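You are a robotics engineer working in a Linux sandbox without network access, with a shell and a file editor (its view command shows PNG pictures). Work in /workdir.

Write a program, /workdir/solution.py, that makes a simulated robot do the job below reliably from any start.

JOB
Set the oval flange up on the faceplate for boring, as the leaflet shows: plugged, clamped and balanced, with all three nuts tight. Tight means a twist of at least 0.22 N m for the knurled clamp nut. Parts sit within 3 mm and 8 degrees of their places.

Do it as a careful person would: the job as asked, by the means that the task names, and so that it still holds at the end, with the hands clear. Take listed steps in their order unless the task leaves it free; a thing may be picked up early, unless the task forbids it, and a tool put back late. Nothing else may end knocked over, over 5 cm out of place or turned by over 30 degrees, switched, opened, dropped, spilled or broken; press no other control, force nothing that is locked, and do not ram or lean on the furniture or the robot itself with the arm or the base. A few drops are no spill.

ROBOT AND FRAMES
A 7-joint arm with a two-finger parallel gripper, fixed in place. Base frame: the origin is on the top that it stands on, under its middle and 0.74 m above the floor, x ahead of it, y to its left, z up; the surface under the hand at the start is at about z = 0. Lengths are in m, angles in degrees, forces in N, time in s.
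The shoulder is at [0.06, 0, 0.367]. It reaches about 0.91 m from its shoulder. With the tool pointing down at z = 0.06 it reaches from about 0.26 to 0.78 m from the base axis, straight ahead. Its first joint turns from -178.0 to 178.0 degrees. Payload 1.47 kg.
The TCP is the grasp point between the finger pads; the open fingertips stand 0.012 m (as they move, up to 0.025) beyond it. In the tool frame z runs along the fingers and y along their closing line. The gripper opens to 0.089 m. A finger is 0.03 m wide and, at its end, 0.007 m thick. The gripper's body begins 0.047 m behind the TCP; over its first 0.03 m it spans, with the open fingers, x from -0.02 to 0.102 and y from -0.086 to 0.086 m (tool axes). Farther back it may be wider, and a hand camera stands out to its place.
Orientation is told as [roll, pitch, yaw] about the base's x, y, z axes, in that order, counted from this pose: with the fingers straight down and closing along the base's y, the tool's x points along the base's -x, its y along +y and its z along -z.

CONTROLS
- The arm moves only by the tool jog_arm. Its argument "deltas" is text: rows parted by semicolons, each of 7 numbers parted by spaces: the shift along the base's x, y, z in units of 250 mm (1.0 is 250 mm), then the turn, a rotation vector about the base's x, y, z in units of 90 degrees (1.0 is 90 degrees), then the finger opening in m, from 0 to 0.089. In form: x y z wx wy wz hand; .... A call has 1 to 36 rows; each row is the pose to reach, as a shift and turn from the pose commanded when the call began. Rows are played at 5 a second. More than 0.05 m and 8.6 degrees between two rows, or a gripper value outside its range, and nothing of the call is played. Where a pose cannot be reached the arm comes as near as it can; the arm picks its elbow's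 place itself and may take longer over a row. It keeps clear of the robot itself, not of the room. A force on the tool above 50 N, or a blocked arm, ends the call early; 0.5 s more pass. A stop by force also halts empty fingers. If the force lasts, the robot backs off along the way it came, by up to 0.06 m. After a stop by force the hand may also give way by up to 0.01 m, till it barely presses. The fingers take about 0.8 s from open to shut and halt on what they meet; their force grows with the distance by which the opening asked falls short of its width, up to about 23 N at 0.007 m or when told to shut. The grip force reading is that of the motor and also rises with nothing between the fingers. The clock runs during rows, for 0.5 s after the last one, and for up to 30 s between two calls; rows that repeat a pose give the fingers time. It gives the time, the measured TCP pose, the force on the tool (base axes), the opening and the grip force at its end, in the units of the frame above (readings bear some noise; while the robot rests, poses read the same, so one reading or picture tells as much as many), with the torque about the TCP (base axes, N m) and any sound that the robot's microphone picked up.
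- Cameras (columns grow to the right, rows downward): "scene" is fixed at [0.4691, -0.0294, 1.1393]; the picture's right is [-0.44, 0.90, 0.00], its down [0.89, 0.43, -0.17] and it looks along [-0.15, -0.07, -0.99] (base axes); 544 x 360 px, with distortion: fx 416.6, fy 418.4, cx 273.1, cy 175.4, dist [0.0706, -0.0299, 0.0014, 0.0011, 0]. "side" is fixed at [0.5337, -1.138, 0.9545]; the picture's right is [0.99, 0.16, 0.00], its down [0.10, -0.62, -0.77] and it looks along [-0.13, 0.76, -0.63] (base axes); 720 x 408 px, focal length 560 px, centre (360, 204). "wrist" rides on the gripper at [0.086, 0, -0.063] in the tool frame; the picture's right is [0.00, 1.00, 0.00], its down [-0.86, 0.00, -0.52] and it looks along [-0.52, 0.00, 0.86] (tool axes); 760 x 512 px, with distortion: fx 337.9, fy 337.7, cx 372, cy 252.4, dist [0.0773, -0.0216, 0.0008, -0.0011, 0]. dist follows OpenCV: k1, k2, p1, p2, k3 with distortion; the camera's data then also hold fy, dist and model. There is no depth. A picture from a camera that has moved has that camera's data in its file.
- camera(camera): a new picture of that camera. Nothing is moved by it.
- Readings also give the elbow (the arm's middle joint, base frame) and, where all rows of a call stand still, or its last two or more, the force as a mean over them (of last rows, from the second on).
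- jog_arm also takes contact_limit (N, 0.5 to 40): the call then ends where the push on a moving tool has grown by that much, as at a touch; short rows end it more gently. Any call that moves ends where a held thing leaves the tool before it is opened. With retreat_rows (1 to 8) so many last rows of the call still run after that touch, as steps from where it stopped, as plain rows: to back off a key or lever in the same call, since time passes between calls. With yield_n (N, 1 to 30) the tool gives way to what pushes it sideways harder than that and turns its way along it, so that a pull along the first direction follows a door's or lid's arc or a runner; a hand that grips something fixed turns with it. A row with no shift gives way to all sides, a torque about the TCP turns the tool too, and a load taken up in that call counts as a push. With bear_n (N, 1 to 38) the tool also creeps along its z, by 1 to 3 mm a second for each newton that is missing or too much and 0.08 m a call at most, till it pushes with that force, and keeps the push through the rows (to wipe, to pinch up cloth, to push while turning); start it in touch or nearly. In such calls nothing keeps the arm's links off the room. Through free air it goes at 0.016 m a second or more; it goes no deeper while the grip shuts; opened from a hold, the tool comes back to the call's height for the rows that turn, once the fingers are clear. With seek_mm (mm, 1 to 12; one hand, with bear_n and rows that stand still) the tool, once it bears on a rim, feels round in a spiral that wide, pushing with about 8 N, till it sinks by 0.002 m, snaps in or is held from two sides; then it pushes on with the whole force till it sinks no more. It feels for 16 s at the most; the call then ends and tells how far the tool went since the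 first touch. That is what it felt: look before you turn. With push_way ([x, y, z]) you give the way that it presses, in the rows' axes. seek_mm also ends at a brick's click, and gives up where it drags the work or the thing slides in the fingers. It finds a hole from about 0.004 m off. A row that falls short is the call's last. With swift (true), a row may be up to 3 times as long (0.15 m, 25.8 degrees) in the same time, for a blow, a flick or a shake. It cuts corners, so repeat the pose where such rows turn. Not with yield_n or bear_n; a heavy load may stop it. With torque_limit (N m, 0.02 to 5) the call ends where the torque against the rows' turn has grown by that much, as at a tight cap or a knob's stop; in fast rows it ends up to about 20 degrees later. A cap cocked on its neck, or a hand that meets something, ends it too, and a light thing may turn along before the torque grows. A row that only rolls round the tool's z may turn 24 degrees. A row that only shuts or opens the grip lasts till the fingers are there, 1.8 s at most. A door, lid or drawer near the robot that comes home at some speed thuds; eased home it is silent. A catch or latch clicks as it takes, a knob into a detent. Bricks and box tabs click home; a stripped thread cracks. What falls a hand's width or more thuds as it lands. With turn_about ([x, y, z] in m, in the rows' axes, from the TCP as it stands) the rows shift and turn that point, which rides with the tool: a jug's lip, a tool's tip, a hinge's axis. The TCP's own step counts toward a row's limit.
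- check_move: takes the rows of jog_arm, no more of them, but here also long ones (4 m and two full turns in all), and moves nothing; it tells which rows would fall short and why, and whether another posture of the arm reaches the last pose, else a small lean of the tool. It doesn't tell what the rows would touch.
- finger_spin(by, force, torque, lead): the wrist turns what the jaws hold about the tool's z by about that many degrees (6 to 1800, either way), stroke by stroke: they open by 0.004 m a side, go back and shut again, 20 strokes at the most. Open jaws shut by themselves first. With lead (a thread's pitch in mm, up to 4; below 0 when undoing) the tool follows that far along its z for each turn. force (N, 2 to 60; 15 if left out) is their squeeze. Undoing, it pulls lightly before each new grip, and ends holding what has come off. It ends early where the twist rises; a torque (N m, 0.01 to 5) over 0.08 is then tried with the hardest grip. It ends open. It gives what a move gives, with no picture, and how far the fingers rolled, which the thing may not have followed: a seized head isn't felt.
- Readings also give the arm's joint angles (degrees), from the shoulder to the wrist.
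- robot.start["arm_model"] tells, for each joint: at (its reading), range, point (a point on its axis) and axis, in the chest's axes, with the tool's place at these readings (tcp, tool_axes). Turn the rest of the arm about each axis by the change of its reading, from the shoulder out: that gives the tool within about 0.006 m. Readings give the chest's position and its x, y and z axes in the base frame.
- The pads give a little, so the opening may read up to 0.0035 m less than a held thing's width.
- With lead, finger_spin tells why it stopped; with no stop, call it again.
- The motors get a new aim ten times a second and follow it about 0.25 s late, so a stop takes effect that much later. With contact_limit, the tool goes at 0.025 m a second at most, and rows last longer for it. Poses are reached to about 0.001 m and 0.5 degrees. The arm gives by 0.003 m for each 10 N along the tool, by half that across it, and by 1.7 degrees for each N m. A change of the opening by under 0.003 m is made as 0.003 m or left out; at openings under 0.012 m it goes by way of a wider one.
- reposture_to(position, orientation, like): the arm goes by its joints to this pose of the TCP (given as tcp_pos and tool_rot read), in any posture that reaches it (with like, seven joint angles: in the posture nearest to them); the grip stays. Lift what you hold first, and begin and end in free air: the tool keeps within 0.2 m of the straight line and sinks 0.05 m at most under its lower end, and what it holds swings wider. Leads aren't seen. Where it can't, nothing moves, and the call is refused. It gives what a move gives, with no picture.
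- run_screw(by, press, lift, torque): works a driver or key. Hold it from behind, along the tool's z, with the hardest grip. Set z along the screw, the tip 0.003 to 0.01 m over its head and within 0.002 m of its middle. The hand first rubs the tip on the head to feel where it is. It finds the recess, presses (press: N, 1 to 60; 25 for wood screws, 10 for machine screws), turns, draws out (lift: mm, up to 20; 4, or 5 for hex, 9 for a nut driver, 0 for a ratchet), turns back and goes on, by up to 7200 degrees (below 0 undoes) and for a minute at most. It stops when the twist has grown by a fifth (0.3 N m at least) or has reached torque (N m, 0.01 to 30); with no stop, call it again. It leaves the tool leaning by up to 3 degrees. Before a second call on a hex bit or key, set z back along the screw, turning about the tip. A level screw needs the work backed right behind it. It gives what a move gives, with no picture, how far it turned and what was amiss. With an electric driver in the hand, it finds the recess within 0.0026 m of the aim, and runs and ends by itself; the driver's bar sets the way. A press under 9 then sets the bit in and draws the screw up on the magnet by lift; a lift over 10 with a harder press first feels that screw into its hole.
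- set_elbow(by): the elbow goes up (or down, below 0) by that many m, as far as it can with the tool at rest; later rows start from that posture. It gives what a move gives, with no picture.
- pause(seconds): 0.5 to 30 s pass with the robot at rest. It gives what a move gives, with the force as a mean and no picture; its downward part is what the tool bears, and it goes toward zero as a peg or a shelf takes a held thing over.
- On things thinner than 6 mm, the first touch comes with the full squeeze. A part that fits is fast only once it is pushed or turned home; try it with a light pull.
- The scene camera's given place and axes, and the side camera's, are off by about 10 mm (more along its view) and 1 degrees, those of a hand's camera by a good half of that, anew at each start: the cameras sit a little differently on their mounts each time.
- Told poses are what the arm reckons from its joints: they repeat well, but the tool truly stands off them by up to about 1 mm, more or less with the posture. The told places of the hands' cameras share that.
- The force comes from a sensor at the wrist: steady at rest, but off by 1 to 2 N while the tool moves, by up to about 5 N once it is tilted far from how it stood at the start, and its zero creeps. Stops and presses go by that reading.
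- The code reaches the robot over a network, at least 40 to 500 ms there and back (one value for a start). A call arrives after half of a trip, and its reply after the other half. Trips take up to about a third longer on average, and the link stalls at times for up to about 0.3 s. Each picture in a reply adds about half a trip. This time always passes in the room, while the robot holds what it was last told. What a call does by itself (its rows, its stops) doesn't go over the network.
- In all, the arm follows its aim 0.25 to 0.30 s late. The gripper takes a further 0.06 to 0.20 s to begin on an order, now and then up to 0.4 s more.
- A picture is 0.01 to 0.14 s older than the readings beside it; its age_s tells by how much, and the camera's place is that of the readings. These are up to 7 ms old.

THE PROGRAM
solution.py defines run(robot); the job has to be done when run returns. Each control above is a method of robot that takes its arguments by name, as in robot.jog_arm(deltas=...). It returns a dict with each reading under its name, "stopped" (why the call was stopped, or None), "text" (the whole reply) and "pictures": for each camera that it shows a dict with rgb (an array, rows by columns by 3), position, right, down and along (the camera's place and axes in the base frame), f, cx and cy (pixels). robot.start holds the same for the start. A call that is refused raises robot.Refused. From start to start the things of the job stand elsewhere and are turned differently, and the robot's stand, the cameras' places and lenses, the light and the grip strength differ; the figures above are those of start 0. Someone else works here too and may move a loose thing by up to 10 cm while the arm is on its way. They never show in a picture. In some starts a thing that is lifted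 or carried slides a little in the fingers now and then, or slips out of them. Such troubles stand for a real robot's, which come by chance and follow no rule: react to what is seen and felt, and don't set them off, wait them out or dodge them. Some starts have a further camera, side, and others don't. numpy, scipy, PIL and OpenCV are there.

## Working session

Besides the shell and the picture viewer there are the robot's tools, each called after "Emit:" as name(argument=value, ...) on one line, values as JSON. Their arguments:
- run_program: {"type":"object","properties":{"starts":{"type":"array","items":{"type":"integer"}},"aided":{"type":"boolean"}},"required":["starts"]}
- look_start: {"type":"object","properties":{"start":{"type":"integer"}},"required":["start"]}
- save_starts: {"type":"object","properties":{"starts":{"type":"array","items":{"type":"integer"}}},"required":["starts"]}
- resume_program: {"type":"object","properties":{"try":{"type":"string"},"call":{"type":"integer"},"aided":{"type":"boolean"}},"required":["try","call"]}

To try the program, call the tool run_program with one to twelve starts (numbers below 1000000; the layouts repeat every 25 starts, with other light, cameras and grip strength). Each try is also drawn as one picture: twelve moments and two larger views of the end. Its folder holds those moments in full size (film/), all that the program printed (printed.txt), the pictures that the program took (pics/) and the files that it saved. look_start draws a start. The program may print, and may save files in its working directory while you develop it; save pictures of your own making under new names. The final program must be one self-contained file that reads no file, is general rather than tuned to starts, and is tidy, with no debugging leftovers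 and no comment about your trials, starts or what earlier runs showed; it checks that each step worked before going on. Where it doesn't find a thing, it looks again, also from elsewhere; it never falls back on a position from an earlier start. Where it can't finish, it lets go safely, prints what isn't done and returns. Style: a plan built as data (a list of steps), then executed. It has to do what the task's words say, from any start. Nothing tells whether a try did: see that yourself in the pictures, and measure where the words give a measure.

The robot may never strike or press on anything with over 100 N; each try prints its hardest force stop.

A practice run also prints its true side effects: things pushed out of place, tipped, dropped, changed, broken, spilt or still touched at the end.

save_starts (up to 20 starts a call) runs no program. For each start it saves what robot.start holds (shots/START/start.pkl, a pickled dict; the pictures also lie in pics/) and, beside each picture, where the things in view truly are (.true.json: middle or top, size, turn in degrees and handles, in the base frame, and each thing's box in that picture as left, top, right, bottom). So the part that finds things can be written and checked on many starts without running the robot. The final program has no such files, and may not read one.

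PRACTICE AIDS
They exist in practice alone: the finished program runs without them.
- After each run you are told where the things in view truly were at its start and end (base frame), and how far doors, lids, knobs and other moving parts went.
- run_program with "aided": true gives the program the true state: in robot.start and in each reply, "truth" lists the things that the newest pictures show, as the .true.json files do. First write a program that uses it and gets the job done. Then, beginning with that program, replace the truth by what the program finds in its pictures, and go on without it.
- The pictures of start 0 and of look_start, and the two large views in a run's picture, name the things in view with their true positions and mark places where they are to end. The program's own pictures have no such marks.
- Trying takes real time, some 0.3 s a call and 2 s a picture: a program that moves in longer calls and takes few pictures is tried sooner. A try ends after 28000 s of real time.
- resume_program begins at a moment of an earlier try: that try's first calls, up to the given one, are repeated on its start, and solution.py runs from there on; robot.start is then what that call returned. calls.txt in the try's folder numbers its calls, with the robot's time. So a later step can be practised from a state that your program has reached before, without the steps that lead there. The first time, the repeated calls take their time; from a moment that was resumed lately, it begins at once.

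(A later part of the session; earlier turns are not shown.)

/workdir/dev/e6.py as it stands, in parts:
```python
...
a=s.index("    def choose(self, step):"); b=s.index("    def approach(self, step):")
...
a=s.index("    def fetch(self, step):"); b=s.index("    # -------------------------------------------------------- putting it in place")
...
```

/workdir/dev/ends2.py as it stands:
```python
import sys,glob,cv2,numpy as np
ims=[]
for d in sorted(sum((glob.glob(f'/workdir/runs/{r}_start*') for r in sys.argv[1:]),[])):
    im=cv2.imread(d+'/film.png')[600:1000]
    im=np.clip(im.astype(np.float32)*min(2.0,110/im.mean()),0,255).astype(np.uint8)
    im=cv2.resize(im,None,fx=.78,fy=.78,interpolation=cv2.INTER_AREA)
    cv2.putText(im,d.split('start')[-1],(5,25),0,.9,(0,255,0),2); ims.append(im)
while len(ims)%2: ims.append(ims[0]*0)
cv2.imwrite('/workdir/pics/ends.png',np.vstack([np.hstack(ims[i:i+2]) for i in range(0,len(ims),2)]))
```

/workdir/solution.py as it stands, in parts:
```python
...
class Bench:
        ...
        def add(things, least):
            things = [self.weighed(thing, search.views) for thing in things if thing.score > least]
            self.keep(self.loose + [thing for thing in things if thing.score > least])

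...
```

View /workdir/pics/ends36.png

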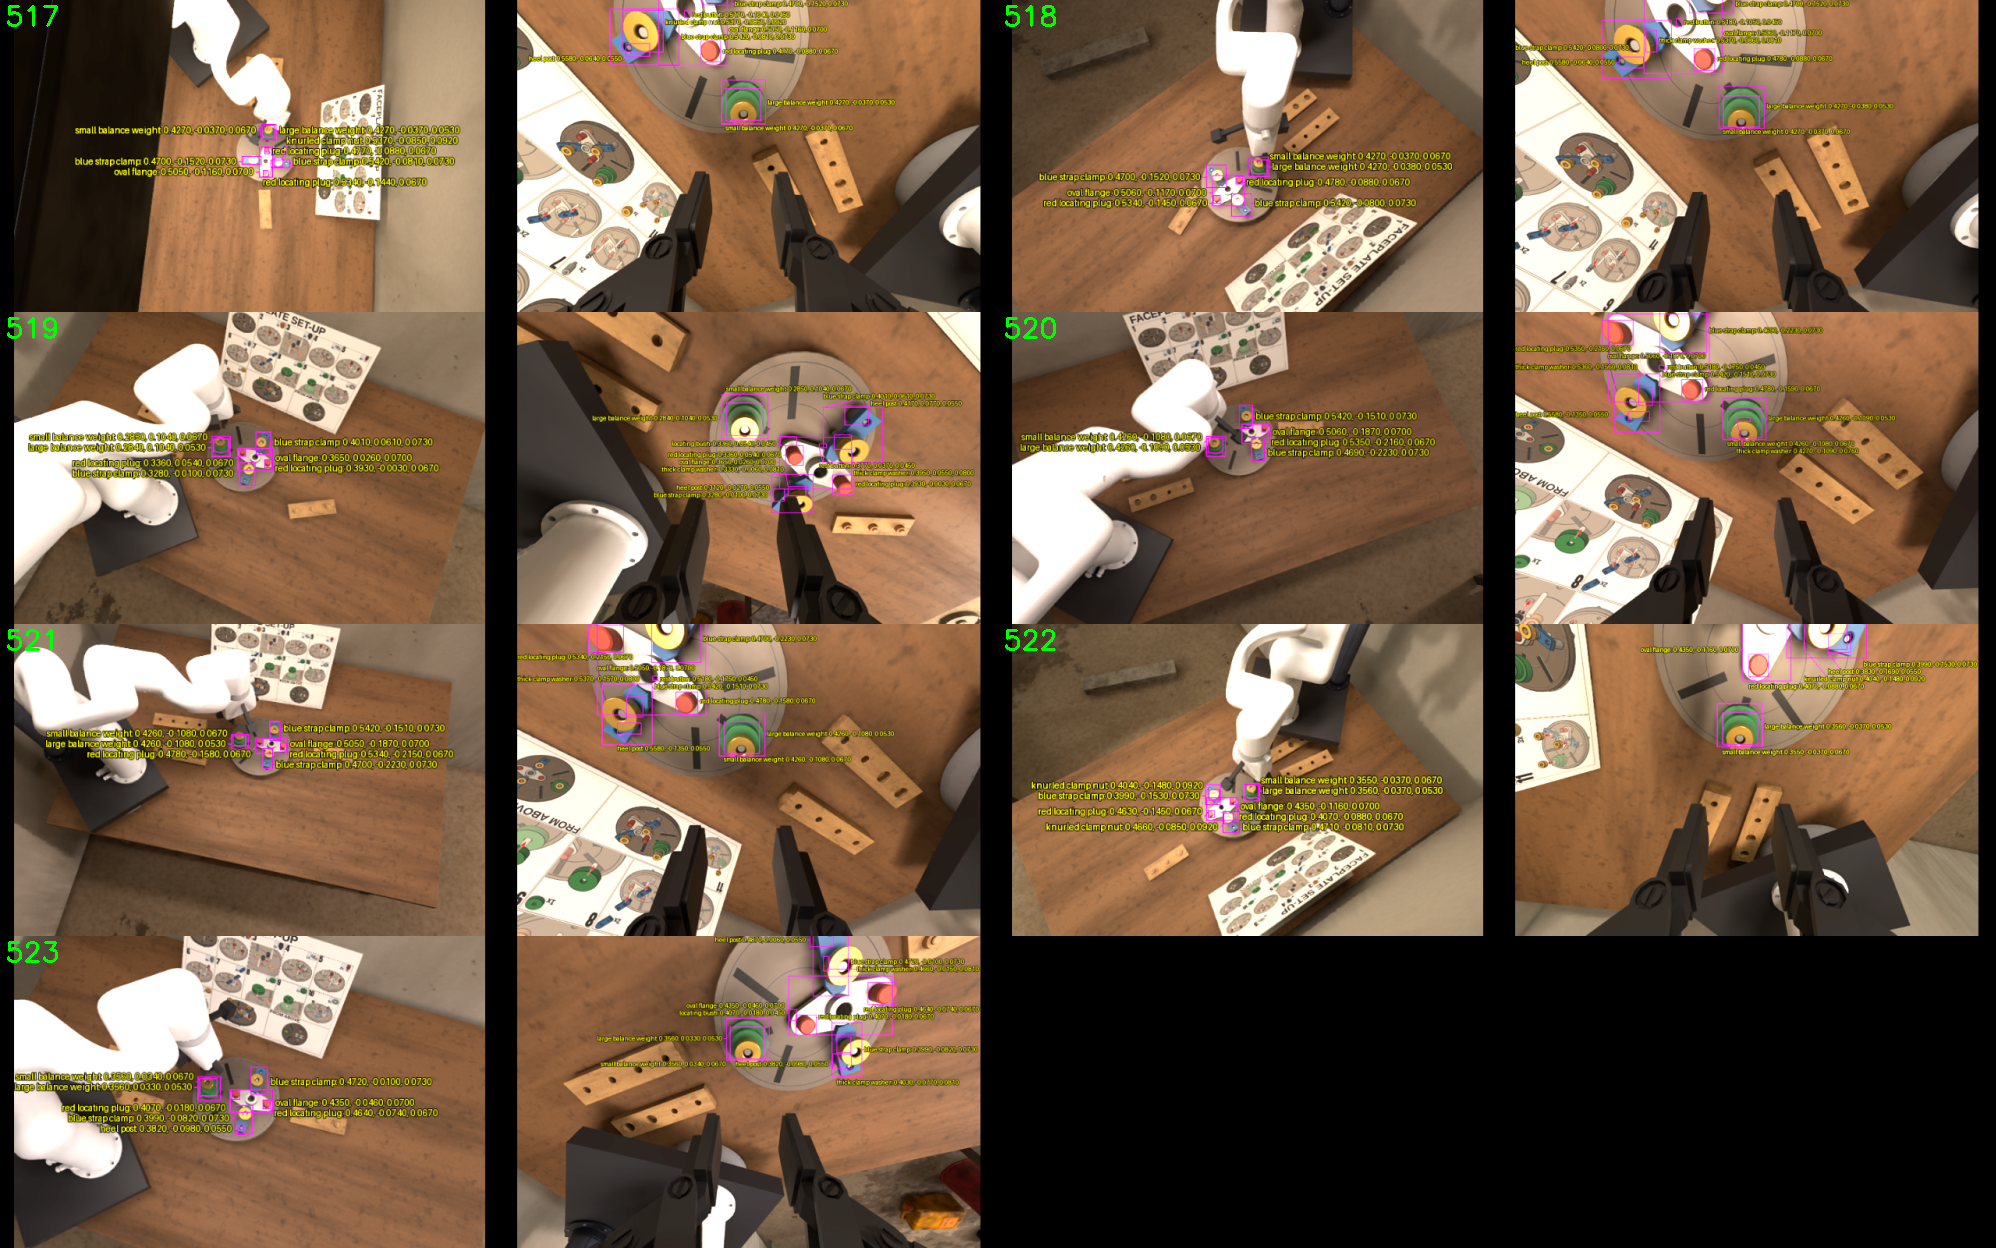

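View /workdir/pics/ends37.png

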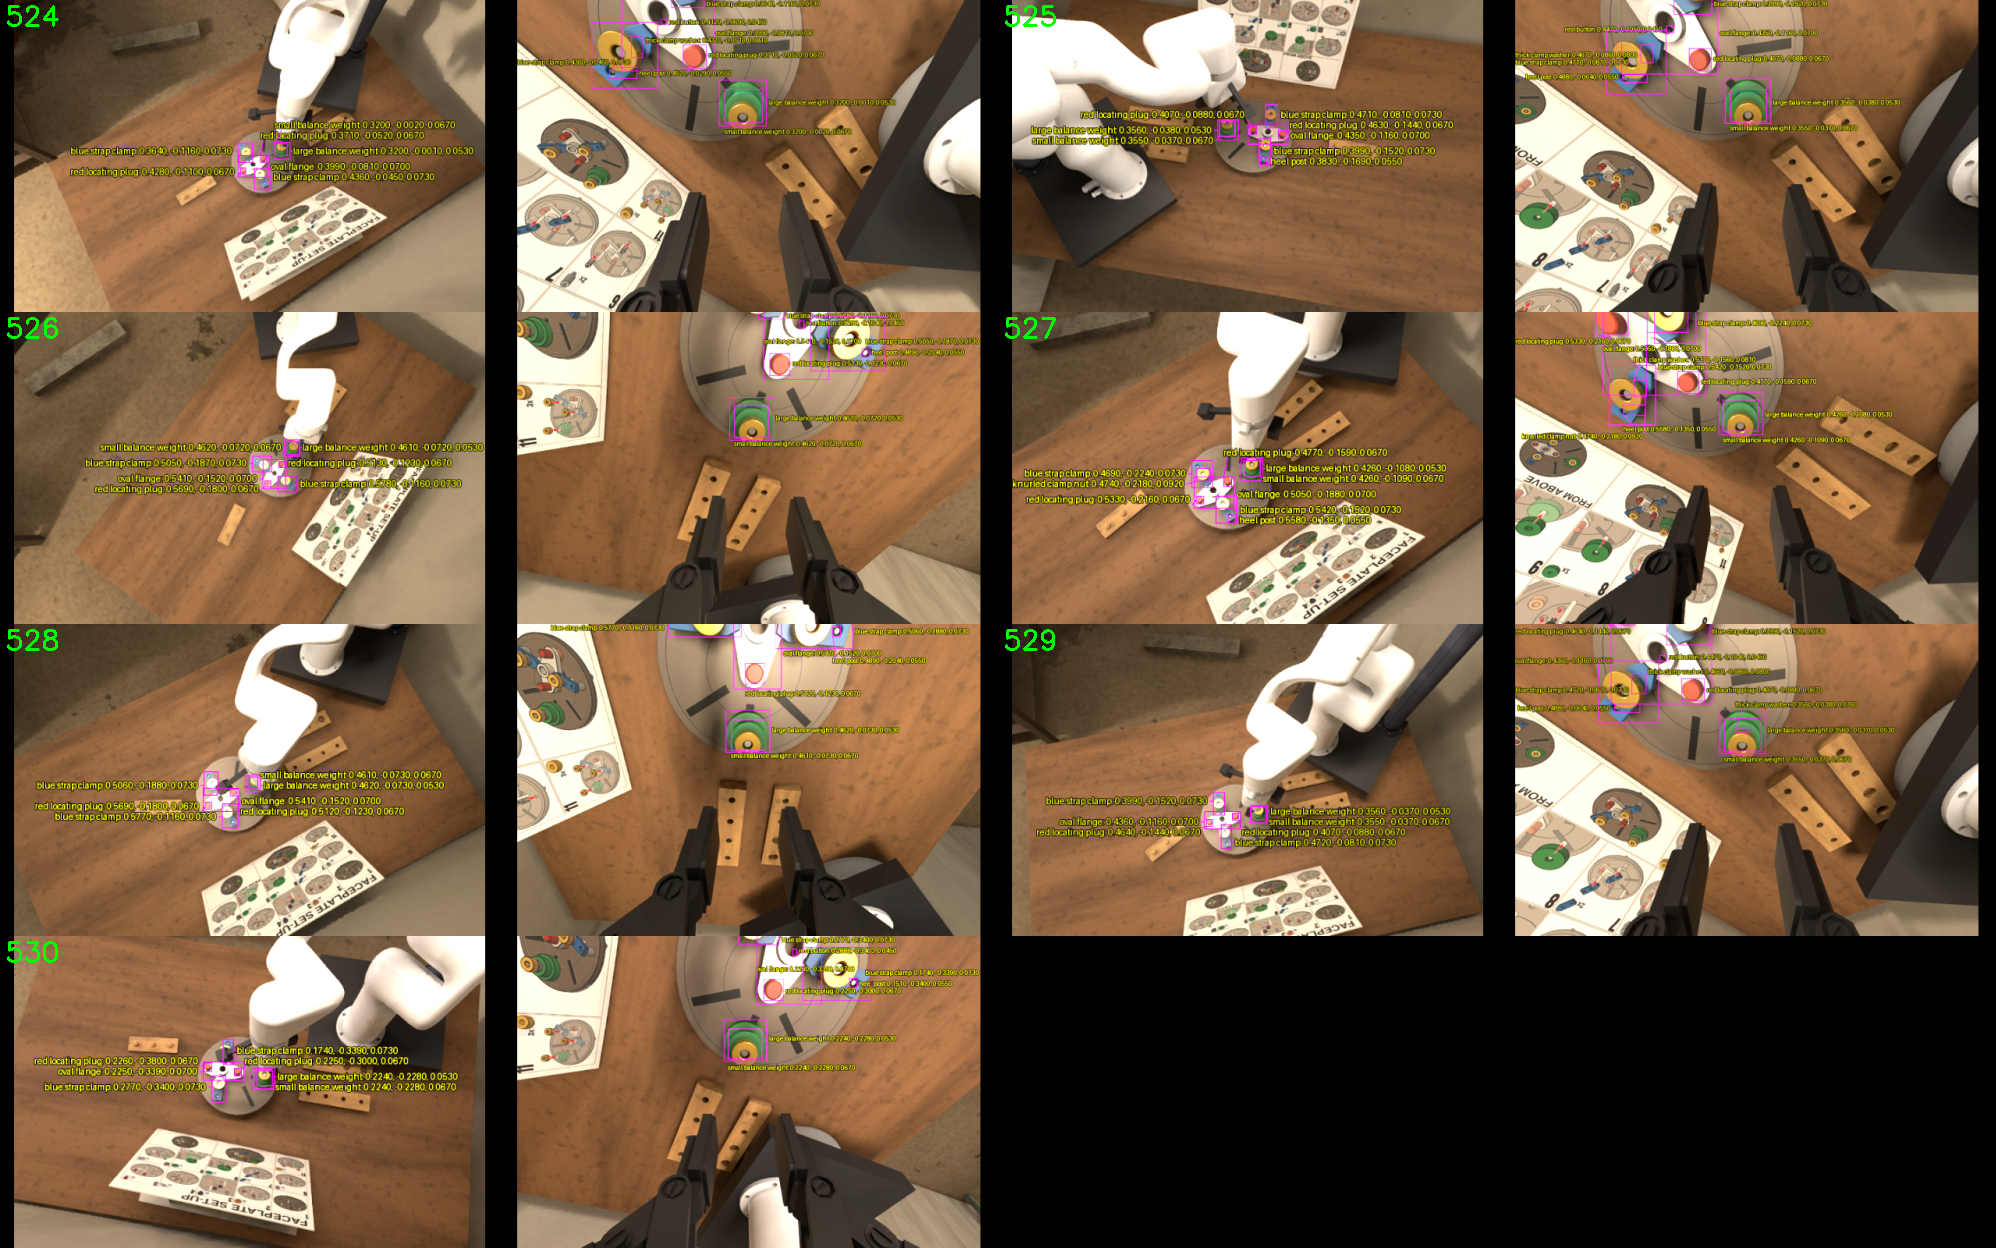

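```bash
cd /workdir; python3 - <<'E'
import ast,re,collections
src=open('solution.py').read(); t=ast.parse(src)
words=collections.Counter(re.findall(r'[A-Za-z_]\w*',src))
names=set()
for n in ast.walk(t):
    if isinstance(n,(ast.FunctionDef,ast.ClassDef)): names.add(n.name)
    if isinstance(n,(ast.Import,ast.ImportFrom)): names|={a.asname or a.name for a in n.names}
for n in t.body:
    if isinstance(n,ast.Assign):
        names|={x.id for tg in n.targets for x in ast.walk(tg) if isinstance(x,ast.Name)}
print('used once:',[n for n in names if words[n]<2])
for f in ast.walk(t):
    if isinstance(f,ast.FunctionDef):
        st={x.id for x in ast.walk(f) if isinstance(x,ast.Name) and isinstance(x.ctx,ast.Store)}|{a.arg for a in f.args.args}
        ld={x.id for x in ast.walk(f) if isinstance(x,ast.Name) and isinstance(x.ctx,ast.Load)}
        if st-ld-{'_','self'}: print(f.name,st-ld-{'_','self'})
print(len(src.splitlines()),'lines; longest',max(map(len,src.splitlines())))
E
grep -nE "open\(|pickle|truth|imwrite|\.save|print\(|TODO|debug|trial|earlier|layout" solution.py; grep -nE "^\s*#" solution.py | grep -v -- "-----" | cut -c1-150; cmp solution.py runs/037_start530/solution.py && echo same-as-run
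```

```text
used once: []
2129 lines; longest 120
2099:                print(f'{step.what}: {new}')
2125:        print(f'Stopped: {reason}')
2129:    print('Not done: ' + ', '.join(undone) if undone else 'The flange is set up, and all three nuts are tight.')
219:# The faceplate's frame lies in its face, with x towards the outer bush hole. It stands in the middle of
220:# the bench, which has walls along two sides; these are given as planes in that frame.
313:# Each colour as a tolerance and a track through log(red / green), log(green / blue), from shine
314:# to shade, taken against the faceplate's grey.
669:# The ways a part can rest, as the tilt of its axis; a leaning one lies on its head and the tip of its stem.
670:# An upturned part that is let go TOPPLING falls on its side.
1634:# Survey poses as (turn from the faceplate about the shoulder, reach, pitch); views of the faceplate as
1635:# (twist, distance, pitch); and places around the faceplate to look at when a part is still missing.
1643:# Twists in N m: what counts as tight, and what the fingers try for; and the lead of the studs in mm.
same-as-run
```

Emit:
run_program(starts=[531,533,534,535,536,537,557])

```text
start 531: the program ran to its end; ended at 1405 s after 450 calls; force stops 0; side effects: none; picture: runs/038_start531/film.png
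truly, at the start (base frame, m): oval flange middle [0.381, 0.142, 0.014], turned -45.0 degrees; locating bush middle [0.177, -0.139, 0.011], turned -107.0 degrees; rest button middle [0.336, 0.034, 0.011], turned 165.0 degrees; red locating plug middle [0.296, 0.23, 0.021], turned 72.0 degrees; heel post middle [0.288, 0.006, 0.021], turned 30.0 degrees; blue strap clamp middle [0.265, 0.292, 0.005], turned -116.0 degrees; locating bush middle [0.254, -0.07, 0.011], turned 29.0 degrees; rest button middle [0.238, 0.194, 0.011], turned -129.0 degrees; red locating plug middle [0.272, 0.134, 0.021], turned -146.0 degrees; heel post middle [0.525, -0.132, 0.021], turned -125.0 degrees; blue strap clamp middle [0.405, 0.281, 0.005], turned 78.0 degrees; large balance weight middle [0.798, -0.132, 0.007], turned -82.0 degrees; small balance weight middle [0.68, -0.217, 0.007], turned 138.0 degrees; thick clamp washer middle [0.57, -0.224, 0.023], turned -44.0 degrees; thick clamp washer middle [0.605, -0.257, 0.023], turned -44.0 degrees; thick clamp washer middle [0.639, -0.291, 0.023], turned -44.0 degrees
truly, at the end (base frame, m): oval flange middle [0.435, -0.115, 0.07], turned -45.0 degrees; locating bush middle [0.463, -0.144, 0.045], turned -100.0 degrees; red locating plug middle [0.407, -0.087, 0.067], turned 2.0 degrees; heel post middle [0.382, -0.169, 0.055], turned -35.0 degrees; blue strap clamp middle [0.398, -0.152, 0.073], turned 135.0 degrees; locating bush middle [0.407, -0.088, 0.045], turned 37.0 degrees; rest button middle [0.423, -0.128, 0.045], turned -149.0 degrees; red locating plug middle [0.463, -0.144, 0.067], turned -147.0 degrees; heel post middle [0.487, -0.064, 0.055], turned -90.0 degrees; blue strap clamp middle [0.472, -0.08,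 0.073], turned -45.0 degrees; large balance weight middle [0.355, -0.037, 0.053], turned -33.0 degrees; small balance weight middle [0.356, -0.037, 0.067], turned 143.0 degrees; thick clamp washer middle [0.404, -0.147, 0.081], turned 21.0 degrees; thick clamp washer middle [0.355, -0.038, 0.076], turned -45.0 degrees; thick clamp washer middle [0.467, -0.085, 0.081], turned 31.0 degrees; knurled clamp nut middle [0.466, -0.085, 0.092], turned -76.0 degrees
second rest button: the arm stopped on its way
second clamp nut: the clamp nut has left the fingers
weight nut: the clamp nut cannot be gripped as it lies
weight nut: the clamp nut is not where it was
weight nut: the clamp nut does not lie as it seemed to
The flange is set up, and all three nuts are tight.

start 533: the program ran to its end; ended at 1274 s after 374 calls; force stops 0; side effects: none; picture: runs/038_start533/film.png
truly, at the start (base frame, m): oval flange middle [0.263, 0.394, 0.014], turned 19.0 degrees; locating bush middle [0.139, 0.444, 0.011], turned -118.0 degrees; rest button middle [0.165, 0.385, 0.011], turned -29.0 degrees; red locating plug middle [-0.041, 0.446, 0.021], turned 178.0 degrees; heel post middle [0.335, 0.158, 0.021], turned 68.0 degrees; blue strap clamp middle [0.041, 0.406, 0.005], turned 19.0 degrees; locating bush middle [0.105, 0.35, 0.011], turned -174.0 degrees; rest button middle [0.282, 0.146, 0.011], turned -13.0 degrees; red locating plug middle [0.116, 0.5, 0.021], turned 32.0 degrees; heel post middle [0.388, 0.396, 0.021], turned 86.0 degrees; blue strap clamp middle [-0.128, 0.273, 0.005], turned 44.0 degrees; large balance weight middle [0.532, 0.115, 0.007], turned 67.0 degrees; small balance weight middle [0.62, 0.114, 0.007], turned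 113.0 degrees; thick clamp washer middle [0.507, 0.361, 0.023], turned -5.0 degrees; thick clamp washer middle [0.555, 0.357, 0.023], turned -5.0 degrees; thick clamp washer middle [0.602, 0.352, 0.023], turned -5.0 degrees
truly, at the end (base frame, m): oval flange middle [0.44, 0.275, 0.07], turned 0.0 degrees; locating bush middle [0.4, 0.275, 0.045], turned -123.0 degrees; rest button middle [0.44, 0.292, 0.045], turned -24.0 degrees; red locating plug middle [0.4, 0.275, 0.067], turned 93.0 degrees; heel post middle [0.44, 0.201, 0.055], turned 92.0 degrees; blue strap clamp middle [0.441, 0.326, 0.073], turned -1.0 degrees; locating bush middle [0.48, 0.275, 0.045], turned -180.0 degrees; rest button middle [0.44, 0.258, 0.045], turned 32.0 degrees; red locating plug middle [0.48, 0.275, 0.067], turned -33.0 degrees; heel post middle [0.44, 0.349, 0.055], turned 86.0 degrees; blue strap clamp middle [0.44, 0.224, 0.073], turned 178.0 degrees; large balance weight middle [0.328, 0.276, 0.053], turned 72.0 degrees; small balance weight middle [0.328, 0.276, 0.067], turned 117.0 degrees; thick clamp washer middle [0.44, 0.231, 0.081], turned 40.0 degrees; thick clamp washer middle [0.441, 0.319, 0.08], turned 41.0 degrees; thick clamp washer middle [0.328, 0.275, 0.076], turned -7.0 degrees
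The flange is set up, and all three nuts are tight.

start 534: the program ran to its end; ended at 1246 s after 373 calls; force stops 0; side effects: none; picture: runs/038_start534/film.png
truly, at the start (base frame, m): oval flange middle [0.396, 0.08, 0.014], turned -52.0 degrees; locating bush middle [0.512, 0.046, 0.011], turned -46.0 degrees; rest button middle [0.384, -0.079, 0.011], turned 5.0 degrees; red locating plug middle [0.208, 0.131, 0.021], turned 36.0 degrees; heel post middle [0.532, -0.009, 0.021], turned -2.0 degrees; blue strap clamp middle [0.347, 0.161, 0.005], turned -43.0 degrees; locating bush middle [0.34, 0.236, 0.011], turned -175.0 degrees; rest button middle [0.372, -0.222, 0.011], turned 6.0 degrees; red locating plug middle [0.299, 0.118, 0.021], turned 147.0 degrees; heel post middle [0.585, -0.037, 0.021], turned 76.0 degrees; blue strap clamp middle [0.479, 0.162, 0.005], turned 93.0 degrees; large balance weight middle [0.616, -0.137, 0.007], turned 39.0 degrees; small balance weight middle [0.772, -0.37, 0.007], turned 156.0 degrees; thick clamp washer middle [0.535, -0.312, 0.023], turned -22.0 degrees; thick clamp washer middle [0.579, -0.33, 0.023], turned -22.0 degrees; thick clamp washer middle [0.624, -0.347, 0.023], turned -22.0 degrees
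truly, at the end (base frame, m): oval flange middle [0.505, -0.186, 0.07], turned -45.0 degrees; locating bush middle [0.477, -0.158, 0.045], turned -51.0 degrees; rest button middle [0.518, -0.175, 0.045], turned -90.0 degrees; red locating plug middle [0.534, -0.215, 0.067], turned 41.0 degrees; heel post middle [0.558, -0.135, 0.055], turned 27.0 degrees; blue strap clamp middle [0.542, -0.151, 0.073], turned -46.0 degrees; locating bush middle [0.534, -0.215, 0.045], turned 175.0 degrees; rest button middle [0.494, -0.199, 0.045], turned 22.0 degrees; red locating plug middle [0.477, -0.158, 0.067], turned 163.0 degrees; heel post middle [0.453, -0.24, 0.055], turned 107.0 degrees; blue strap clamp middle [0.47, -0.223, 0.073], turned 135.0 degrees; large balance weight middle [0.426, -0.108, 0.053], turned 34.0 degrees; small balance weight middle [0.427, -0.108, 0.067], turned 81.0 degrees; thick clamp washer middle [0.475, -0.218, 0.081], turned 53.0 degrees; thick clamp washer middle [0.426, -0.108, 0.076], turned -23.0 degrees; thick clamp washer middle [0.537, -0.156, 0.08], turned 50.0 degrees
The flange is set up, and all three nuts are tight.

start 535: the program ran to its end; ended at 1626 s after 522 calls; force stops 0; side effects: none; picture: runs/038_start535/film.png
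truly, at the start (base frame, m): oval flange middle [0.29, 0.398, 0.014], turned 161.0 degrees; locating bush middle [0.04, 0.58, 0.011], turned -159.0 degrees; rest button middle [0.395, 0.416, 0.011], turned 22.0 degrees; red locating plug middle [-0.019, 0.492, 0.021], turned -59.0 degrees; heel post middle [0.463, 0.4, 0.021], turned -90.0 degrees; blue strap clamp middle [0.098, 0.514, 0.005], turned 109.0 degrees; locating bush middle [0.003, 0.306, 0.011], turned -174.0 degrees; rest button middle [0.329, 0.159, 0.011], turned 168.0 degrees; red locating plug middle [0.076, 0.419, 0.021], turned 106.0 degrees; heel post middle [0.18, 0.373, 0.021], turned -162.0 degrees; blue strap clamp middle [-0.031, 0.386, 0.005], turned 56.0 degrees; large balance weight middle [0.562, 0.403, 0.007], turned -10.0 degrees; small balance weight middle [0.691, 0.158, 0.007], turned 159.0 degrees; thick clamp washer middle [0.629, 0.283, 0.023], turned 14.0 degrees; thick clamp washer middle [0.675, 0.295, 0.023], turned 14.0 degrees; thick clamp washer middle [0.722, 0.307, 0.023], turned 14.0 degrees
truly, at the end (base frame, m): oval flange middle [0.49, 0.276, 0.07], turned 180.0 degrees; locating bush middle [0.45, 0.275, 0.045], turned -157.0 degrees; rest button middle [0.49, 0.258, 0.045], turned 79.0 degrees; red locating plug middle [0.45, 0.275, 0.067], turned -145.0 degrees; heel post middle [0.49, 0.349, 0.055], turned -96.0 degrees; blue strap clamp middle [0.491, 0.326, 0.073], turned -1.0 degrees; locating bush middle [0.53, 0.275, 0.045], turned 176.0 degrees; rest button middle [0.49, 0.292, 0.045], turned 18.0 degrees; red locating plug middle [0.53, 0.276, 0.067], turned 31.0 degrees; heel post middle [0.49, 0.201, 0.055], turned -156.0 degrees; blue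 strap clamp middle [0.489, 0.224, 0.073], turned 179.0 degrees; large balance weight middle [0.378, 0.276, 0.053], turned -5.0 degrees; small balance weight middle [0.378, 0.275, 0.067], turned 163.0 degrees; thick clamp washer middle [0.378, 0.275, 0.076], turned 11.0 degrees; thick clamp washer middle [0.489, 0.232, 0.081], turned 72.0 degrees; thick clamp washer middle [0.491, 0.319, 0.08], turned 79.0 degrees
first rest button: the rest button has left the fingers
first rest button: the rest button is not where it was
weight nut: the clamp nut has left the fingers
The flange is set up, and all three nuts are tight.

start 536: the program ran to its end; ended at 1095 s after 315 calls; force stops 0; side effects: none; picture: runs/038_start536/film.png
truly, at the start (base frame, m): oval flange middle [0.438, 0.146, 0.014], turned 109.0 degrees; locating bush middle [0.178, 0.038, 0.019], turned -22.0 degrees; rest button middle [0.384, -0.12, 0.011], turned -5.0 degrees; red locating plug middle [0.549, 0.002, 0.021], turned -163.0 degrees; heel post middle [0.293, 0.262, 0.021], turned -130.0 degrees; blue strap clamp middle [0.493, 0.245, 0.005], turned 54.0 degrees; locating bush middle [0.359, -0.071, 0.011], turned -56.0 degrees; rest button middle [0.4, -0.221, 0.011], turned -81.0 degrees; red locating plug middle [0.503, 0.061, 0.021], turned 28.0 degrees; heel post middle [0.482, -0.003, 0.021], turned -31.0 degrees; blue strap clamp middle [0.398, 0.271, 0.005], turned 63.0 degrees; large balance weight middle [0.695, -0.137, 0.007], turned 55.0 degrees; small balance weight middle [0.788, -0.258, 0.007], turned 124.0 degrees; thick clamp washer middle [0.67, -0.294, 0.023], turned -51.0 degrees; thick clamp washer middle [0.7, -0.332, 0.023], turned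 -51.0 degrees; thick clamp washer middle [0.73, -0.369, 0.023], turned -51.0 degrees
truly, at the end (base frame, m): oval flange middle [0.541, -0.152, 0.07], turned 135.0 degrees; locating bush middle [0.57, -0.18, 0.045], turned -27.0 degrees; rest button middle [0.529, -0.164, 0.045], turned 25.0 degrees; red locating plug middle [0.513, -0.124, 0.067], turned 97.0 degrees; heel post middle [0.489, -0.204, 0.055], turned -136.0 degrees; blue strap clamp middle [0.578, -0.116, 0.073], turned -45.0 degrees; locating bush middle [0.513, -0.124, 0.045], turned -61.0 degrees; rest button middle [0.553, -0.14, 0.045], turned -21.0 degrees; red locating plug middle [0.57, -0.18, 0.067], turned -12.0 degrees; heel post middle [0.593, -0.1, 0.055], turned -71.0 degrees; blue strap clamp middle [0.505, -0.187, 0.073], turned 135.0 degrees; large balance weight middle [0.461, -0.072, 0.053], turned 51.0 degrees; small balance weight middle [0.462, -0.072, 0.067], turned 54.0 degrees; thick clamp washer middle [0.573, -0.121, 0.081], turned 23.0 degrees; thick clamp washer middle [0.51, -0.183, 0.081], turned 22.0 degrees; thick clamp washer middle [0.461, -0.073, 0.076], turned -113.0 degrees
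The flange is set up, and all three nuts are tight.

start 537: the program ran to its end; ended at 1399 s after 399 calls; force stops 0; side effects: none; picture: runs/038_start537/film.png
truly, at the start (base frame, m): oval flange middle [0.457, 0.031, 0.014], turned 134.0 degrees; locating bush middle [0.349, -0.035, 0.011], turned 2.0 degrees; rest button middle [0.387, 0.288, 0.011], turned -69.0 degrees; red locating plug middle [0.168, -0.139, 0.021], turned 65.0 degrees; heel post middle [0.283, -0.1, 0.021], turned -163.0 degrees; blue strap clamp middle [0.323, 0.131, 0.005], turned 90.0 degrees; locating bush middle [0.378, 0.082, 0.011], turned -54.0 degrees; rest button middle [0.317, -0.247, 0.011], turned 21.0 degrees; red locating plug middle [0.289, 0.237, 0.021], turned 111.0 degrees; heel post middle [0.368, 0.173, 0.021], turned 48.0 degrees; blue strap clamp middle [0.149, 0.212, 0.005], turned -170.0 degrees; large balance weight middle [0.595, -0.366, 0.007], turned -150.0 degrees; small balance weight middle [0.521, -0.284, 0.007], turned -154.0 degrees; thick clamp washer middle [0.594, -0.107, 0.023], turned -62.0 degrees; thick clamp washer middle [0.617, -0.149, 0.023], turned -62.0 degrees; thick clamp washer middle [0.639, -0.191, 0.023], turned -62.0 degrees
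truly, at the end (base frame, m): oval flange middle [0.47, -0.152, 0.07], turned 135.0 degrees; red locating plug middle [0.498, -0.18, 0.067], turned 71.0 degrees; heel post middle [0.418, -0.204, 0.055], turned -99.0 degrees; blue strap clamp middle [0.507, -0.116, 0.073], turned -46.0 degrees; rest button middle [0.483, -0.14, 0.045], turned 91.0 degrees; red locating plug middle [0.442, -0.123, 0.067], turned 31.0 degrees; heel post middle [0.523, -0.1, 0.055], turned 88.0 degrees; blue strap clamp middle [0.434, -0.187, 0.073], turned 134.0 degrees; large balance weight middle [0.39, -0.073, 0.053], turned -149.0 degrees; small balance weight middle [0.392, -0.072, 0.067], turned -155.0 degrees; thick clamp washer middle [0.502, -0.121, 0.081], turned -10.0 degrees; thick clamp washer middle [0.439, -0.182, 0.081], turned -12.0 degrees; thick clamp washer middle [0.391, -0.073, 0.076], turned -58.0 degrees; knurled clamp nut middle [0.439, -0.183, 0.092], turned 150.0 degrees; knurled clamp nut middle [0.501, -0.121, 0.092], turned 14.0 degrees; knurled clamp nut middle [0.391, -0.073, 0.088], turned -161.0 degrees
second strap: the strap clamp cannot be gripped as it lies
The flange is set up, and all three nuts are tight.

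start 557: the program ran to its end; ended at 1204 s after 366 calls; force stops 0; side effects: none; picture: runs/038_start557/film.png
truly, at the start (base frame, m): oval flange middle [0.441, 0.113, 0.014], turned -47.0 degrees; locating bush middle [0.338, -0.061, 0.011], turned -66.0 degrees; rest button middle [0.347, -0.113, 0.011], turned -51.0 degrees; red locating plug middle [0.43, 0.273, 0.021], turned 101.0 degrees; heel post middle [0.358, 0.219, 0.021], turned -160.0 degrees; blue strap clamp middle [0.303, 0.257, 0.005], turned -120.0 degrees; locating bush middle [0.428, 0.044, 0.011], turned 148.0 degrees; rest button middle [0.564, 0.015, 0.011], turned 44.0 degrees; red locating plug middle [0.352, 0.146, 0.021], turned 32.0 degrees; heel post middle [0.34, 0.308, 0.01], turned 150.0 degrees; blue strap clamp middle [0.412, 0.368, 0.005], turned 107.0 degrees; large balance weight middle [0.445, -0.286, 0.007], turned 153.0 degrees; small balance weight middle [0.674, -0.404, 0.007], turned 49.0 degrees; thick clamp washer middle [0.701, -0.167, 0.023], turned -79.0 degrees; thick clamp washer middle [0.71, -0.214, 0.023], turned -79.0 degrees; thick clamp washer middle [0.72, -0.261, 0.023], turned -79.0 degrees
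truly, at the end (base frame, m): oval flange middle [0.507, -0.116, 0.07], turned -45.0 degrees; locating bush middle [0.477, -0.088, 0.045], turned -71.0 degrees; rest button middle [0.493, -0.129, 0.045], turned -22.0 degrees; red locating plug middle [0.535, -0.145, 0.067], turned 21.0 degrees; heel post middle [0.558, -0.064, 0.055], turned -148.0 degrees; blue strap clamp middle [0.47, -0.152, 0.073], turned 135.0 degrees; rest button middle [0.518, -0.104, 0.045], turned 33.0 degrees; red locating plug middle [0.478, -0.088, 0.067], turned -28.0 degrees; heel post middle [0.453, -0.168, 0.055], turned 116.0 degrees; blue strap clamp middle [0.542, -0.081, 0.073], turned -45.0 degrees; large balance weight middle [0.426, -0.037, 0.053], turned 148.0 degrees; small balance weight middle [0.427, -0.037, 0.067], turned 18.0 degrees; thick clamp washer middle [0.475, -0.148, 0.081], turned -21.0 degrees; thick clamp washer middle [0.427, -0.037, 0.076], turned -75.0 degrees; thick clamp washer middle [0.537, -0.085, 0.081], turned -15.0 degrees; knurled clamp nut middle [0.426, -0.037, 0.088], turned 85.0 degrees
The flange is set up, and all three nuts are tight.
```

```bash
cd /workdir/dev; python3 ends2.py 038; python3 - <<'E'
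import cv2
im=cv2.imread('/workdir/pics/ends.png'); cv2.imwrite('/workdir/pics/ends.png',cv2.resize(im,None,fx=.8,fy=.8,interpolation=cv2.INTER_AREA))
E
sed -n 62,110p ../runs/038_start531/calls.txt | tr '\n' ';' | cut -c1-1300
```

```text
62 143.4 s jog_arm;63 147.0 s jog_arm;64 147.4 s camera;65 150.0 s check_move;66 153.5 s jog_arm;67 155.3 s jog_arm;68 155.9 s camera;69 159.1 s jog_arm;70 160.8 s jog_arm;71 162.6 s jog_arm;72 166.1 s jog_arm;73 170.1 s jog_arm;74 173.0 s jog_arm;75 173.9 s check_move;76 177.1 s jog_arm;77 177.5 s camera;78 180.4 s jog_arm;79 181.7 s jog_arm;80 185.3 s jog_arm;81 185.7 s camera;82 186.6 s check_move;83 189.6 s jog_arm;84 190.9 s jog_arm;85 191.3 s camera;86 194.6 s jog_arm;87 196.3 s jog_arm;88 198.6 s jog_arm;89 199.7 s check_move;90 203.3 s jog_arm;91 203.7 s camera;92 206.2 s jog_arm;93 208.0 s jog_arm;94 211.6 s jog_arm;95 212.0 s camera;96 212.9 s check_move;97 216.5 s jog_arm;98 217.8 s jog_arm;99 218.2 s camera;100 221.5 s jog_arm;101 223.3 s jog_arm;102 225.6 s jog_arm;103 226.1 s check_move;104 229.8 s jog_arm;105 230.2 s camera;106 233.5 s jog_arm;107 234.9 s jog_arm;108 238.4 s jog_arm;109 238.8 s camera;110 241.3 s check_move;
```

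View /workdir/pics/ends.png

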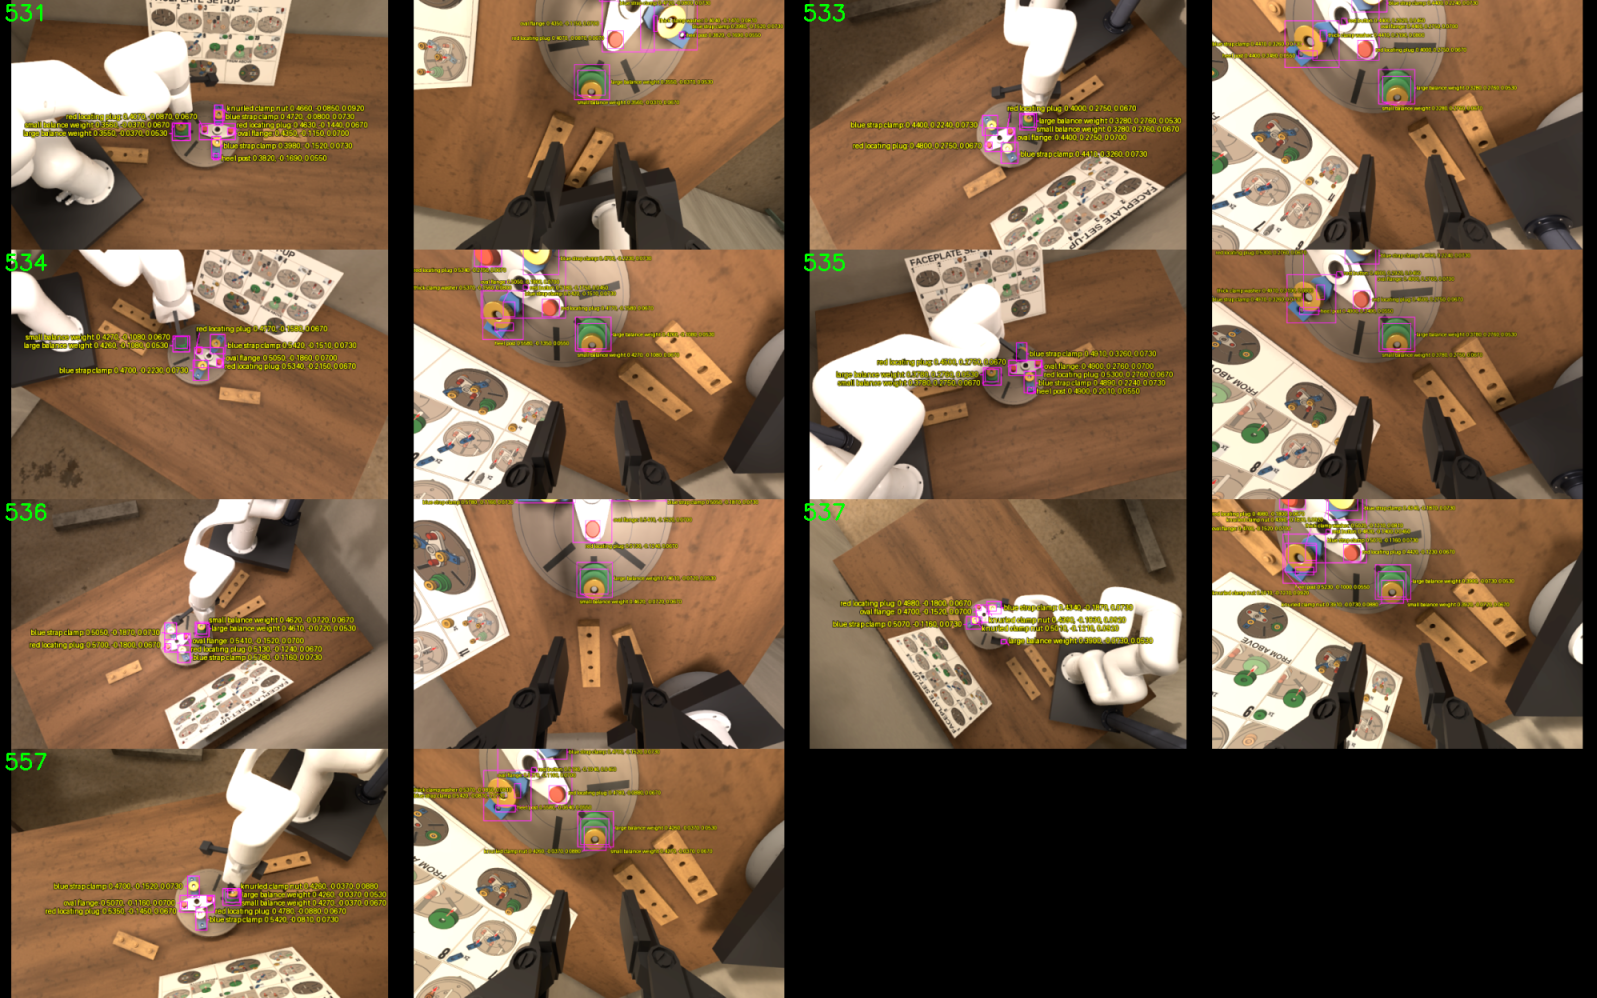

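Emit:
run_program(starts=[538,539,540,541])

```text
start 538: the program ran to its end; ended at 1510 s after 347 calls; force stops 0; side effects: none; picture: runs/039_start538/film.png
truly, at the start (base frame, m): oval flange middle [0.432, 0.13, 0.014], turned -46.0 degrees; locating bush middle [0.266, 0.014, 0.011], turned 76.0 degrees; rest button middle [0.126, 0.273, 0.011], turned -67.0 degrees; red locating plug middle [0.326, 0.074, 0.021], turned -93.0 degrees; heel post middle [0.301, 0.306, 0.021], turned -154.0 degrees; blue strap clamp middle [0.36, 0.201, 0.005], turned 110.0 degrees; locating bush middle [0.176, 0.159, 0.011], turned -8.0 degrees; rest button middle [0.353, 0.353, 0.011], turned -118.0 degrees; red locating plug middle [0.108, 0.422, 0.021], turned -42.0 degrees; heel post middle [0.303, -0.099, 0.021], turned 159.0 degrees; blue strap clamp middle [0.273, 0.417, 0.005], turned -11.0 degrees; large balance weight middle [0.535, -0.356, 0.007], turned -27.0 degrees; small balance weight middle [0.559, -0.034, 0.007], turned 68.0 degrees; thick clamp washer middle [0.498, -0.182, 0.023], turned -56.0 degrees; thick clamp washer middle [0.525, -0.222, 0.023], turned -56.0 degrees; thick clamp washer middle [0.552, -0.262, 0.023], turned -56.0 degrees
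truly, at the end (base frame, m): oval flange middle [0.435, -0.045, 0.07], turned -45.0 degrees; locating bush middle [0.407, -0.017, 0.045], turned 70.0 degrees; rest button middle [0.422, -0.058, 0.045], turned -87.0 degrees; red locating plug middle [0.463, -0.074, 0.067], turned -88.0 degrees; heel post middle [0.382, -0.098, 0.055], turned -160.0 degrees; blue strap clamp middle [0.472, -0.009, 0.073], turned -46.0 degrees; locating bush middle [0.463, -0.074, 0.045], turned -19.0 degrees; red locating plug middle [0.407, -0.017, 0.067], turned -152.0 degrees; heel post middle [0.488, 0.006, 0.055], turned 159.0 degrees; blue strap clamp middle [0.399, -0.082, 0.073], turned 134.0 degrees; large balance weight middle [0.355, 0.033, 0.053], turned -33.0 degrees; small balance weight middle [0.356, 0.033, 0.067], turned 66.0 degrees; thick clamp washer middle [0.355, 0.033, 0.076], turned -55.0 degrees; thick clamp washer middle [0.404, -0.076, 0.081], turned 15.0 degrees; thick clamp washer middle [0.466, -0.015, 0.08], turned 14.0 degrees; knurled clamp nut middle [0.356, 0.033, 0.088], turned -113.0 degrees
The flange is set up, and all three nuts are tight.

start 539: the program ran to its end; ended at 1049 s after 344 calls; force stops 0; side effects: none; picture: runs/039_start539/film.png
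truly, at the start (base frame, m): oval flange middle [0.368, 0.132, 0.014], turned -27.0 degrees; locating bush middle [0.348, 0.277, 0.011], turned -78.0 degrees; rest button middle [0.231, -0.126, 0.011], turned -35.0 degrees; red locating plug middle [0.184, 0.306, 0.021], turned -90.0 degrees; heel post middle [0.191, 0.106, 0.021], turned -87.0 degrees; blue strap clamp middle [0.495, 0.016, 0.005], turned 174.0 degrees; locating bush middle [0.409, 0.027, 0.011], turned 120.0 degrees; rest button middle [0.265, -0.179, 0.011], turned -81.0 degrees; red locating plug middle [0.321, 0.223, 0.021], turned -133.0 degrees; heel post middle [0.315, -0.102, 0.021], turned -32.0 degrees; blue strap clamp middle [0.271, 0.292, 0.005], turned -42.0 degrees; large balance weight middle [0.715, -0.204, 0.007], turned 67.0 degrees; small balance weight middle [0.571, -0.469, 0.007], turned -16.0 degrees; thick clamp washer middle [0.576, -0.191, 0.023], turned -63.0 degrees; thick clamp washer middle [0.598, -0.234, 0.023], turned -63.0 degrees; thick clamp washer middle [0.619, -0.277, 0.023], turned -63.0 degrees
truly, at the end (base frame, m): oval flange middle [0.47, -0.151, 0.07], turned -45.0 degrees; locating bush middle [0.499, -0.18, 0.045], turned -88.0 degrees; rest button middle [0.458, -0.164, 0.045], turned 39.0 degrees; red locating plug middle [0.499, -0.18, 0.067], turned 169.0 degrees; heel post middle [0.418, -0.204, 0.055], turned -107.0 degrees; blue strap clamp middle [0.434, -0.188, 0.073], turned 135.0 degrees; locating bush middle [0.442, -0.123, 0.045], turned 119.0 degrees; rest button middle [0.482, -0.14, 0.045], turned -11.0 degrees; red locating plug middle [0.442, -0.123, 0.067], turned 158.0 degrees; heel post middle [0.522, -0.1, 0.055],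 turned 15.0 degrees; blue strap clamp middle [0.507, -0.116, 0.073], turned -45.0 degrees; large balance weight middle [0.391, -0.073, 0.053], turned 73.0 degrees; small balance weight middle [0.391, -0.072, 0.067], turned -21.0 degrees; thick clamp washer middle [0.502, -0.121, 0.081], turned 2.0 degrees; thick clamp washer middle [0.391, -0.073, 0.076], turned -57.0 degrees; thick clamp washer middle [0.44, -0.183, 0.081], turned 18.0 degrees
second heel post: the arm stopped on its way
second clamp washer: the clamp washer has left the fingers
The flange is set up, and all three nuts are tight.

start 540: the program ran to its end; ended at 1407 s after 522 calls; force stops 0; side effects: none; picture: runs/039_start540/film.png
truly, at the start (base frame, m): oval flange middle [0.439, 0.053, 0.014], turned 148.0 degrees; locating bush middle [0.319, 0.097, 0.011], turned 103.0 degrees; rest button middle [0.388, 0.151, 0.011], turned 124.0 degrees; red locating plug middle [0.215, 0.187, 0.021], turned -176.0 degrees; heel post middle [0.537, -0.029, 0.021], turned -104.0 degrees; blue strap clamp middle [0.411, 0.23, 0.005], turned 117.0 degrees; locating bush middle [0.434, 0.172, 0.011], turned -91.0 degrees; rest button middle [0.334, -0.218, 0.011], turned 175.0 degrees; red locating plug middle [0.208, 0.301, 0.021], turned 157.0 degrees; heel post middle [0.274, -0.011, 0.021], turned -145.0 degrees; blue strap clamp middle [0.325, 0.255, 0.005], turned -129.0 degrees; large balance weight middle [0.391, -0.366, 0.007], turned -111.0 degrees; small balance weight middle [0.77, -0.372, 0.007], turned -26.0 degrees; thick clamp washer middle [0.677, -0.172, 0.023], turned -57.0 degrees; thick clamp washer middle [0.703, -0.212, 0.023], turned -57.0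 degrees; thick clamp washer middle [0.729, -0.253, 0.023], turned -57.0 degrees
truly, at the end (base frame, m): oval flange middle [0.505, -0.188, 0.07], turned 136.0 degrees; locating bush middle [0.534, -0.216, 0.045], turned 98.0 degrees; rest button middle [0.494, -0.199, 0.045], turned 133.0 degrees; red locating plug middle [0.534, -0.216, 0.067], turned -147.0 degrees; heel post middle [0.558, -0.135, 0.055], turned -54.0 degrees; blue strap clamp middle [0.541, -0.151, 0.073], turned -45.0 degrees; locating bush middle [0.477, -0.159, 0.045], turned -101.0 degrees; rest button middle [0.518, -0.175, 0.045], turned -115.0 degrees; red locating plug middle [0.477, -0.159, 0.067], turned -139.0 degrees; heel post middle [0.453, -0.239, 0.055], turned -127.0 degrees; blue strap clamp middle [0.469, -0.223, 0.073], turned 135.0 degrees; large balance weight middle [0.426, -0.107, 0.053], turned -106.0 degrees; small balance weight middle [0.426, -0.108, 0.067], turned -102.0 degrees; thick clamp washer middle [0.474, -0.219, 0.081], turned 7.0 degrees; thick clamp washer middle [0.427, -0.108, 0.076], turned -52.0 degrees; thick clamp washer middle [0.536, -0.156, 0.081], turned 7.0 degrees
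centre plug: the locating plug has left the fingers
centre plug: the locating plug has left the fingers
outer plug: the locating plug cannot be gripped as it lies
outer plug: the locating plug cannot be gripped as it lies
outer plug: the locating plug cannot be gripped as it lies
weight nut: the clamp nut has left the fingers
The flange is set up, and all three nuts are tight.

start 541: the program ran to its end; ended at 1600 s after 424 calls; force stops 0; side effects: none; picture: runs/039_start541/film.png
truly, at the start (base frame, m): oval flange middle [0.388, -0.141, 0.014], turned -138.0 degrees; locating bush middle [0.367, -0.241, 0.011], turned -22.0 degrees; rest button middle [0.097, -0.329, 0.011], turned 138.0 degrees; red locating plug middle [0.359, -0.301, 0.021], turned 14.0 degrees; heel post middle [0.222, -0.243, 0.021], turned 86.0 degrees; blue strap clamp middle [0.312, 0.027, 0.005], turned -21.0 degrees; locating bush middle [0.189, -0.292, 0.011], turned 64.0 degrees; rest button middle [0.239, 0.012, 0.011], turned 50.0 degrees; red locating plug middle [0.503, -0.137, 0.021], turned 19.0 degrees; heel post middle [0.402, -0.385, 0.021], turned -73.0 degrees; blue strap clamp middle [0.387, -0.005, 0.005], turned 154.0 degrees; large balance weight middle [0.046, -0.602, 0.007], turned 156.0 degrees; small balance weight middle [0.366, -0.568, 0.007], turned -75.0 degrees; thick clamp washer middle [0.169, -0.62, 0.023], turned -94.0 degrees; thick clamp washer middle [0.166, -0.668, 0.023], turned -94.0 degrees; thick clamp washer middle [0.162, -0.715, 0.023], turned -94.0 degrees
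truly, at the end (base frame, m): oval flange middle [0.275, -0.44, 0.07], turned -90.0 degrees; locating bush middle [0.275, -0.48, 0.045], turned -27.0 degrees; rest button middle [0.292, -0.44, 0.045], turned -158.0 degrees; red locating plug middle [0.275, -0.4, 0.067], turned 39.0 degrees; heel post middle [0.201, -0.44, 0.055], turned 130.0 degrees; blue strap clamp middle [0.224, -0.44, 0.073], turned 89.0 degrees; locating bush middle [0.275, -0.4, 0.045], turned 59.0 degrees; rest button middle [0.258, -0.44, 0.045], turned 37.0 degrees; red locating plug middle [0.275, -0.48, 0.067], turned -37.0 degrees; heel post middle [0.349, -0.441, 0.055], turned -83.0 degrees; blue strap clamp middle [0.326, -0.441, 0.073], turned -91.0 degrees; large balance weight middle [0.275, -0.328, 0.053], turned 157.0 degrees; small balance weight middle [0.275, -0.328, 0.067], turned -76.0 degrees; thick clamp washer middle [0.319, -0.441, 0.081], turned -18.0 degrees; thick clamp washer middle [0.232, -0.44, 0.081], turned -18.0 degrees; thick clamp washer middle [0.275, -0.328, 0.076], turned -93.0 degrees
second strap: the arm stopped on its way
The flange is set up, and all three nuts are tight.
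```

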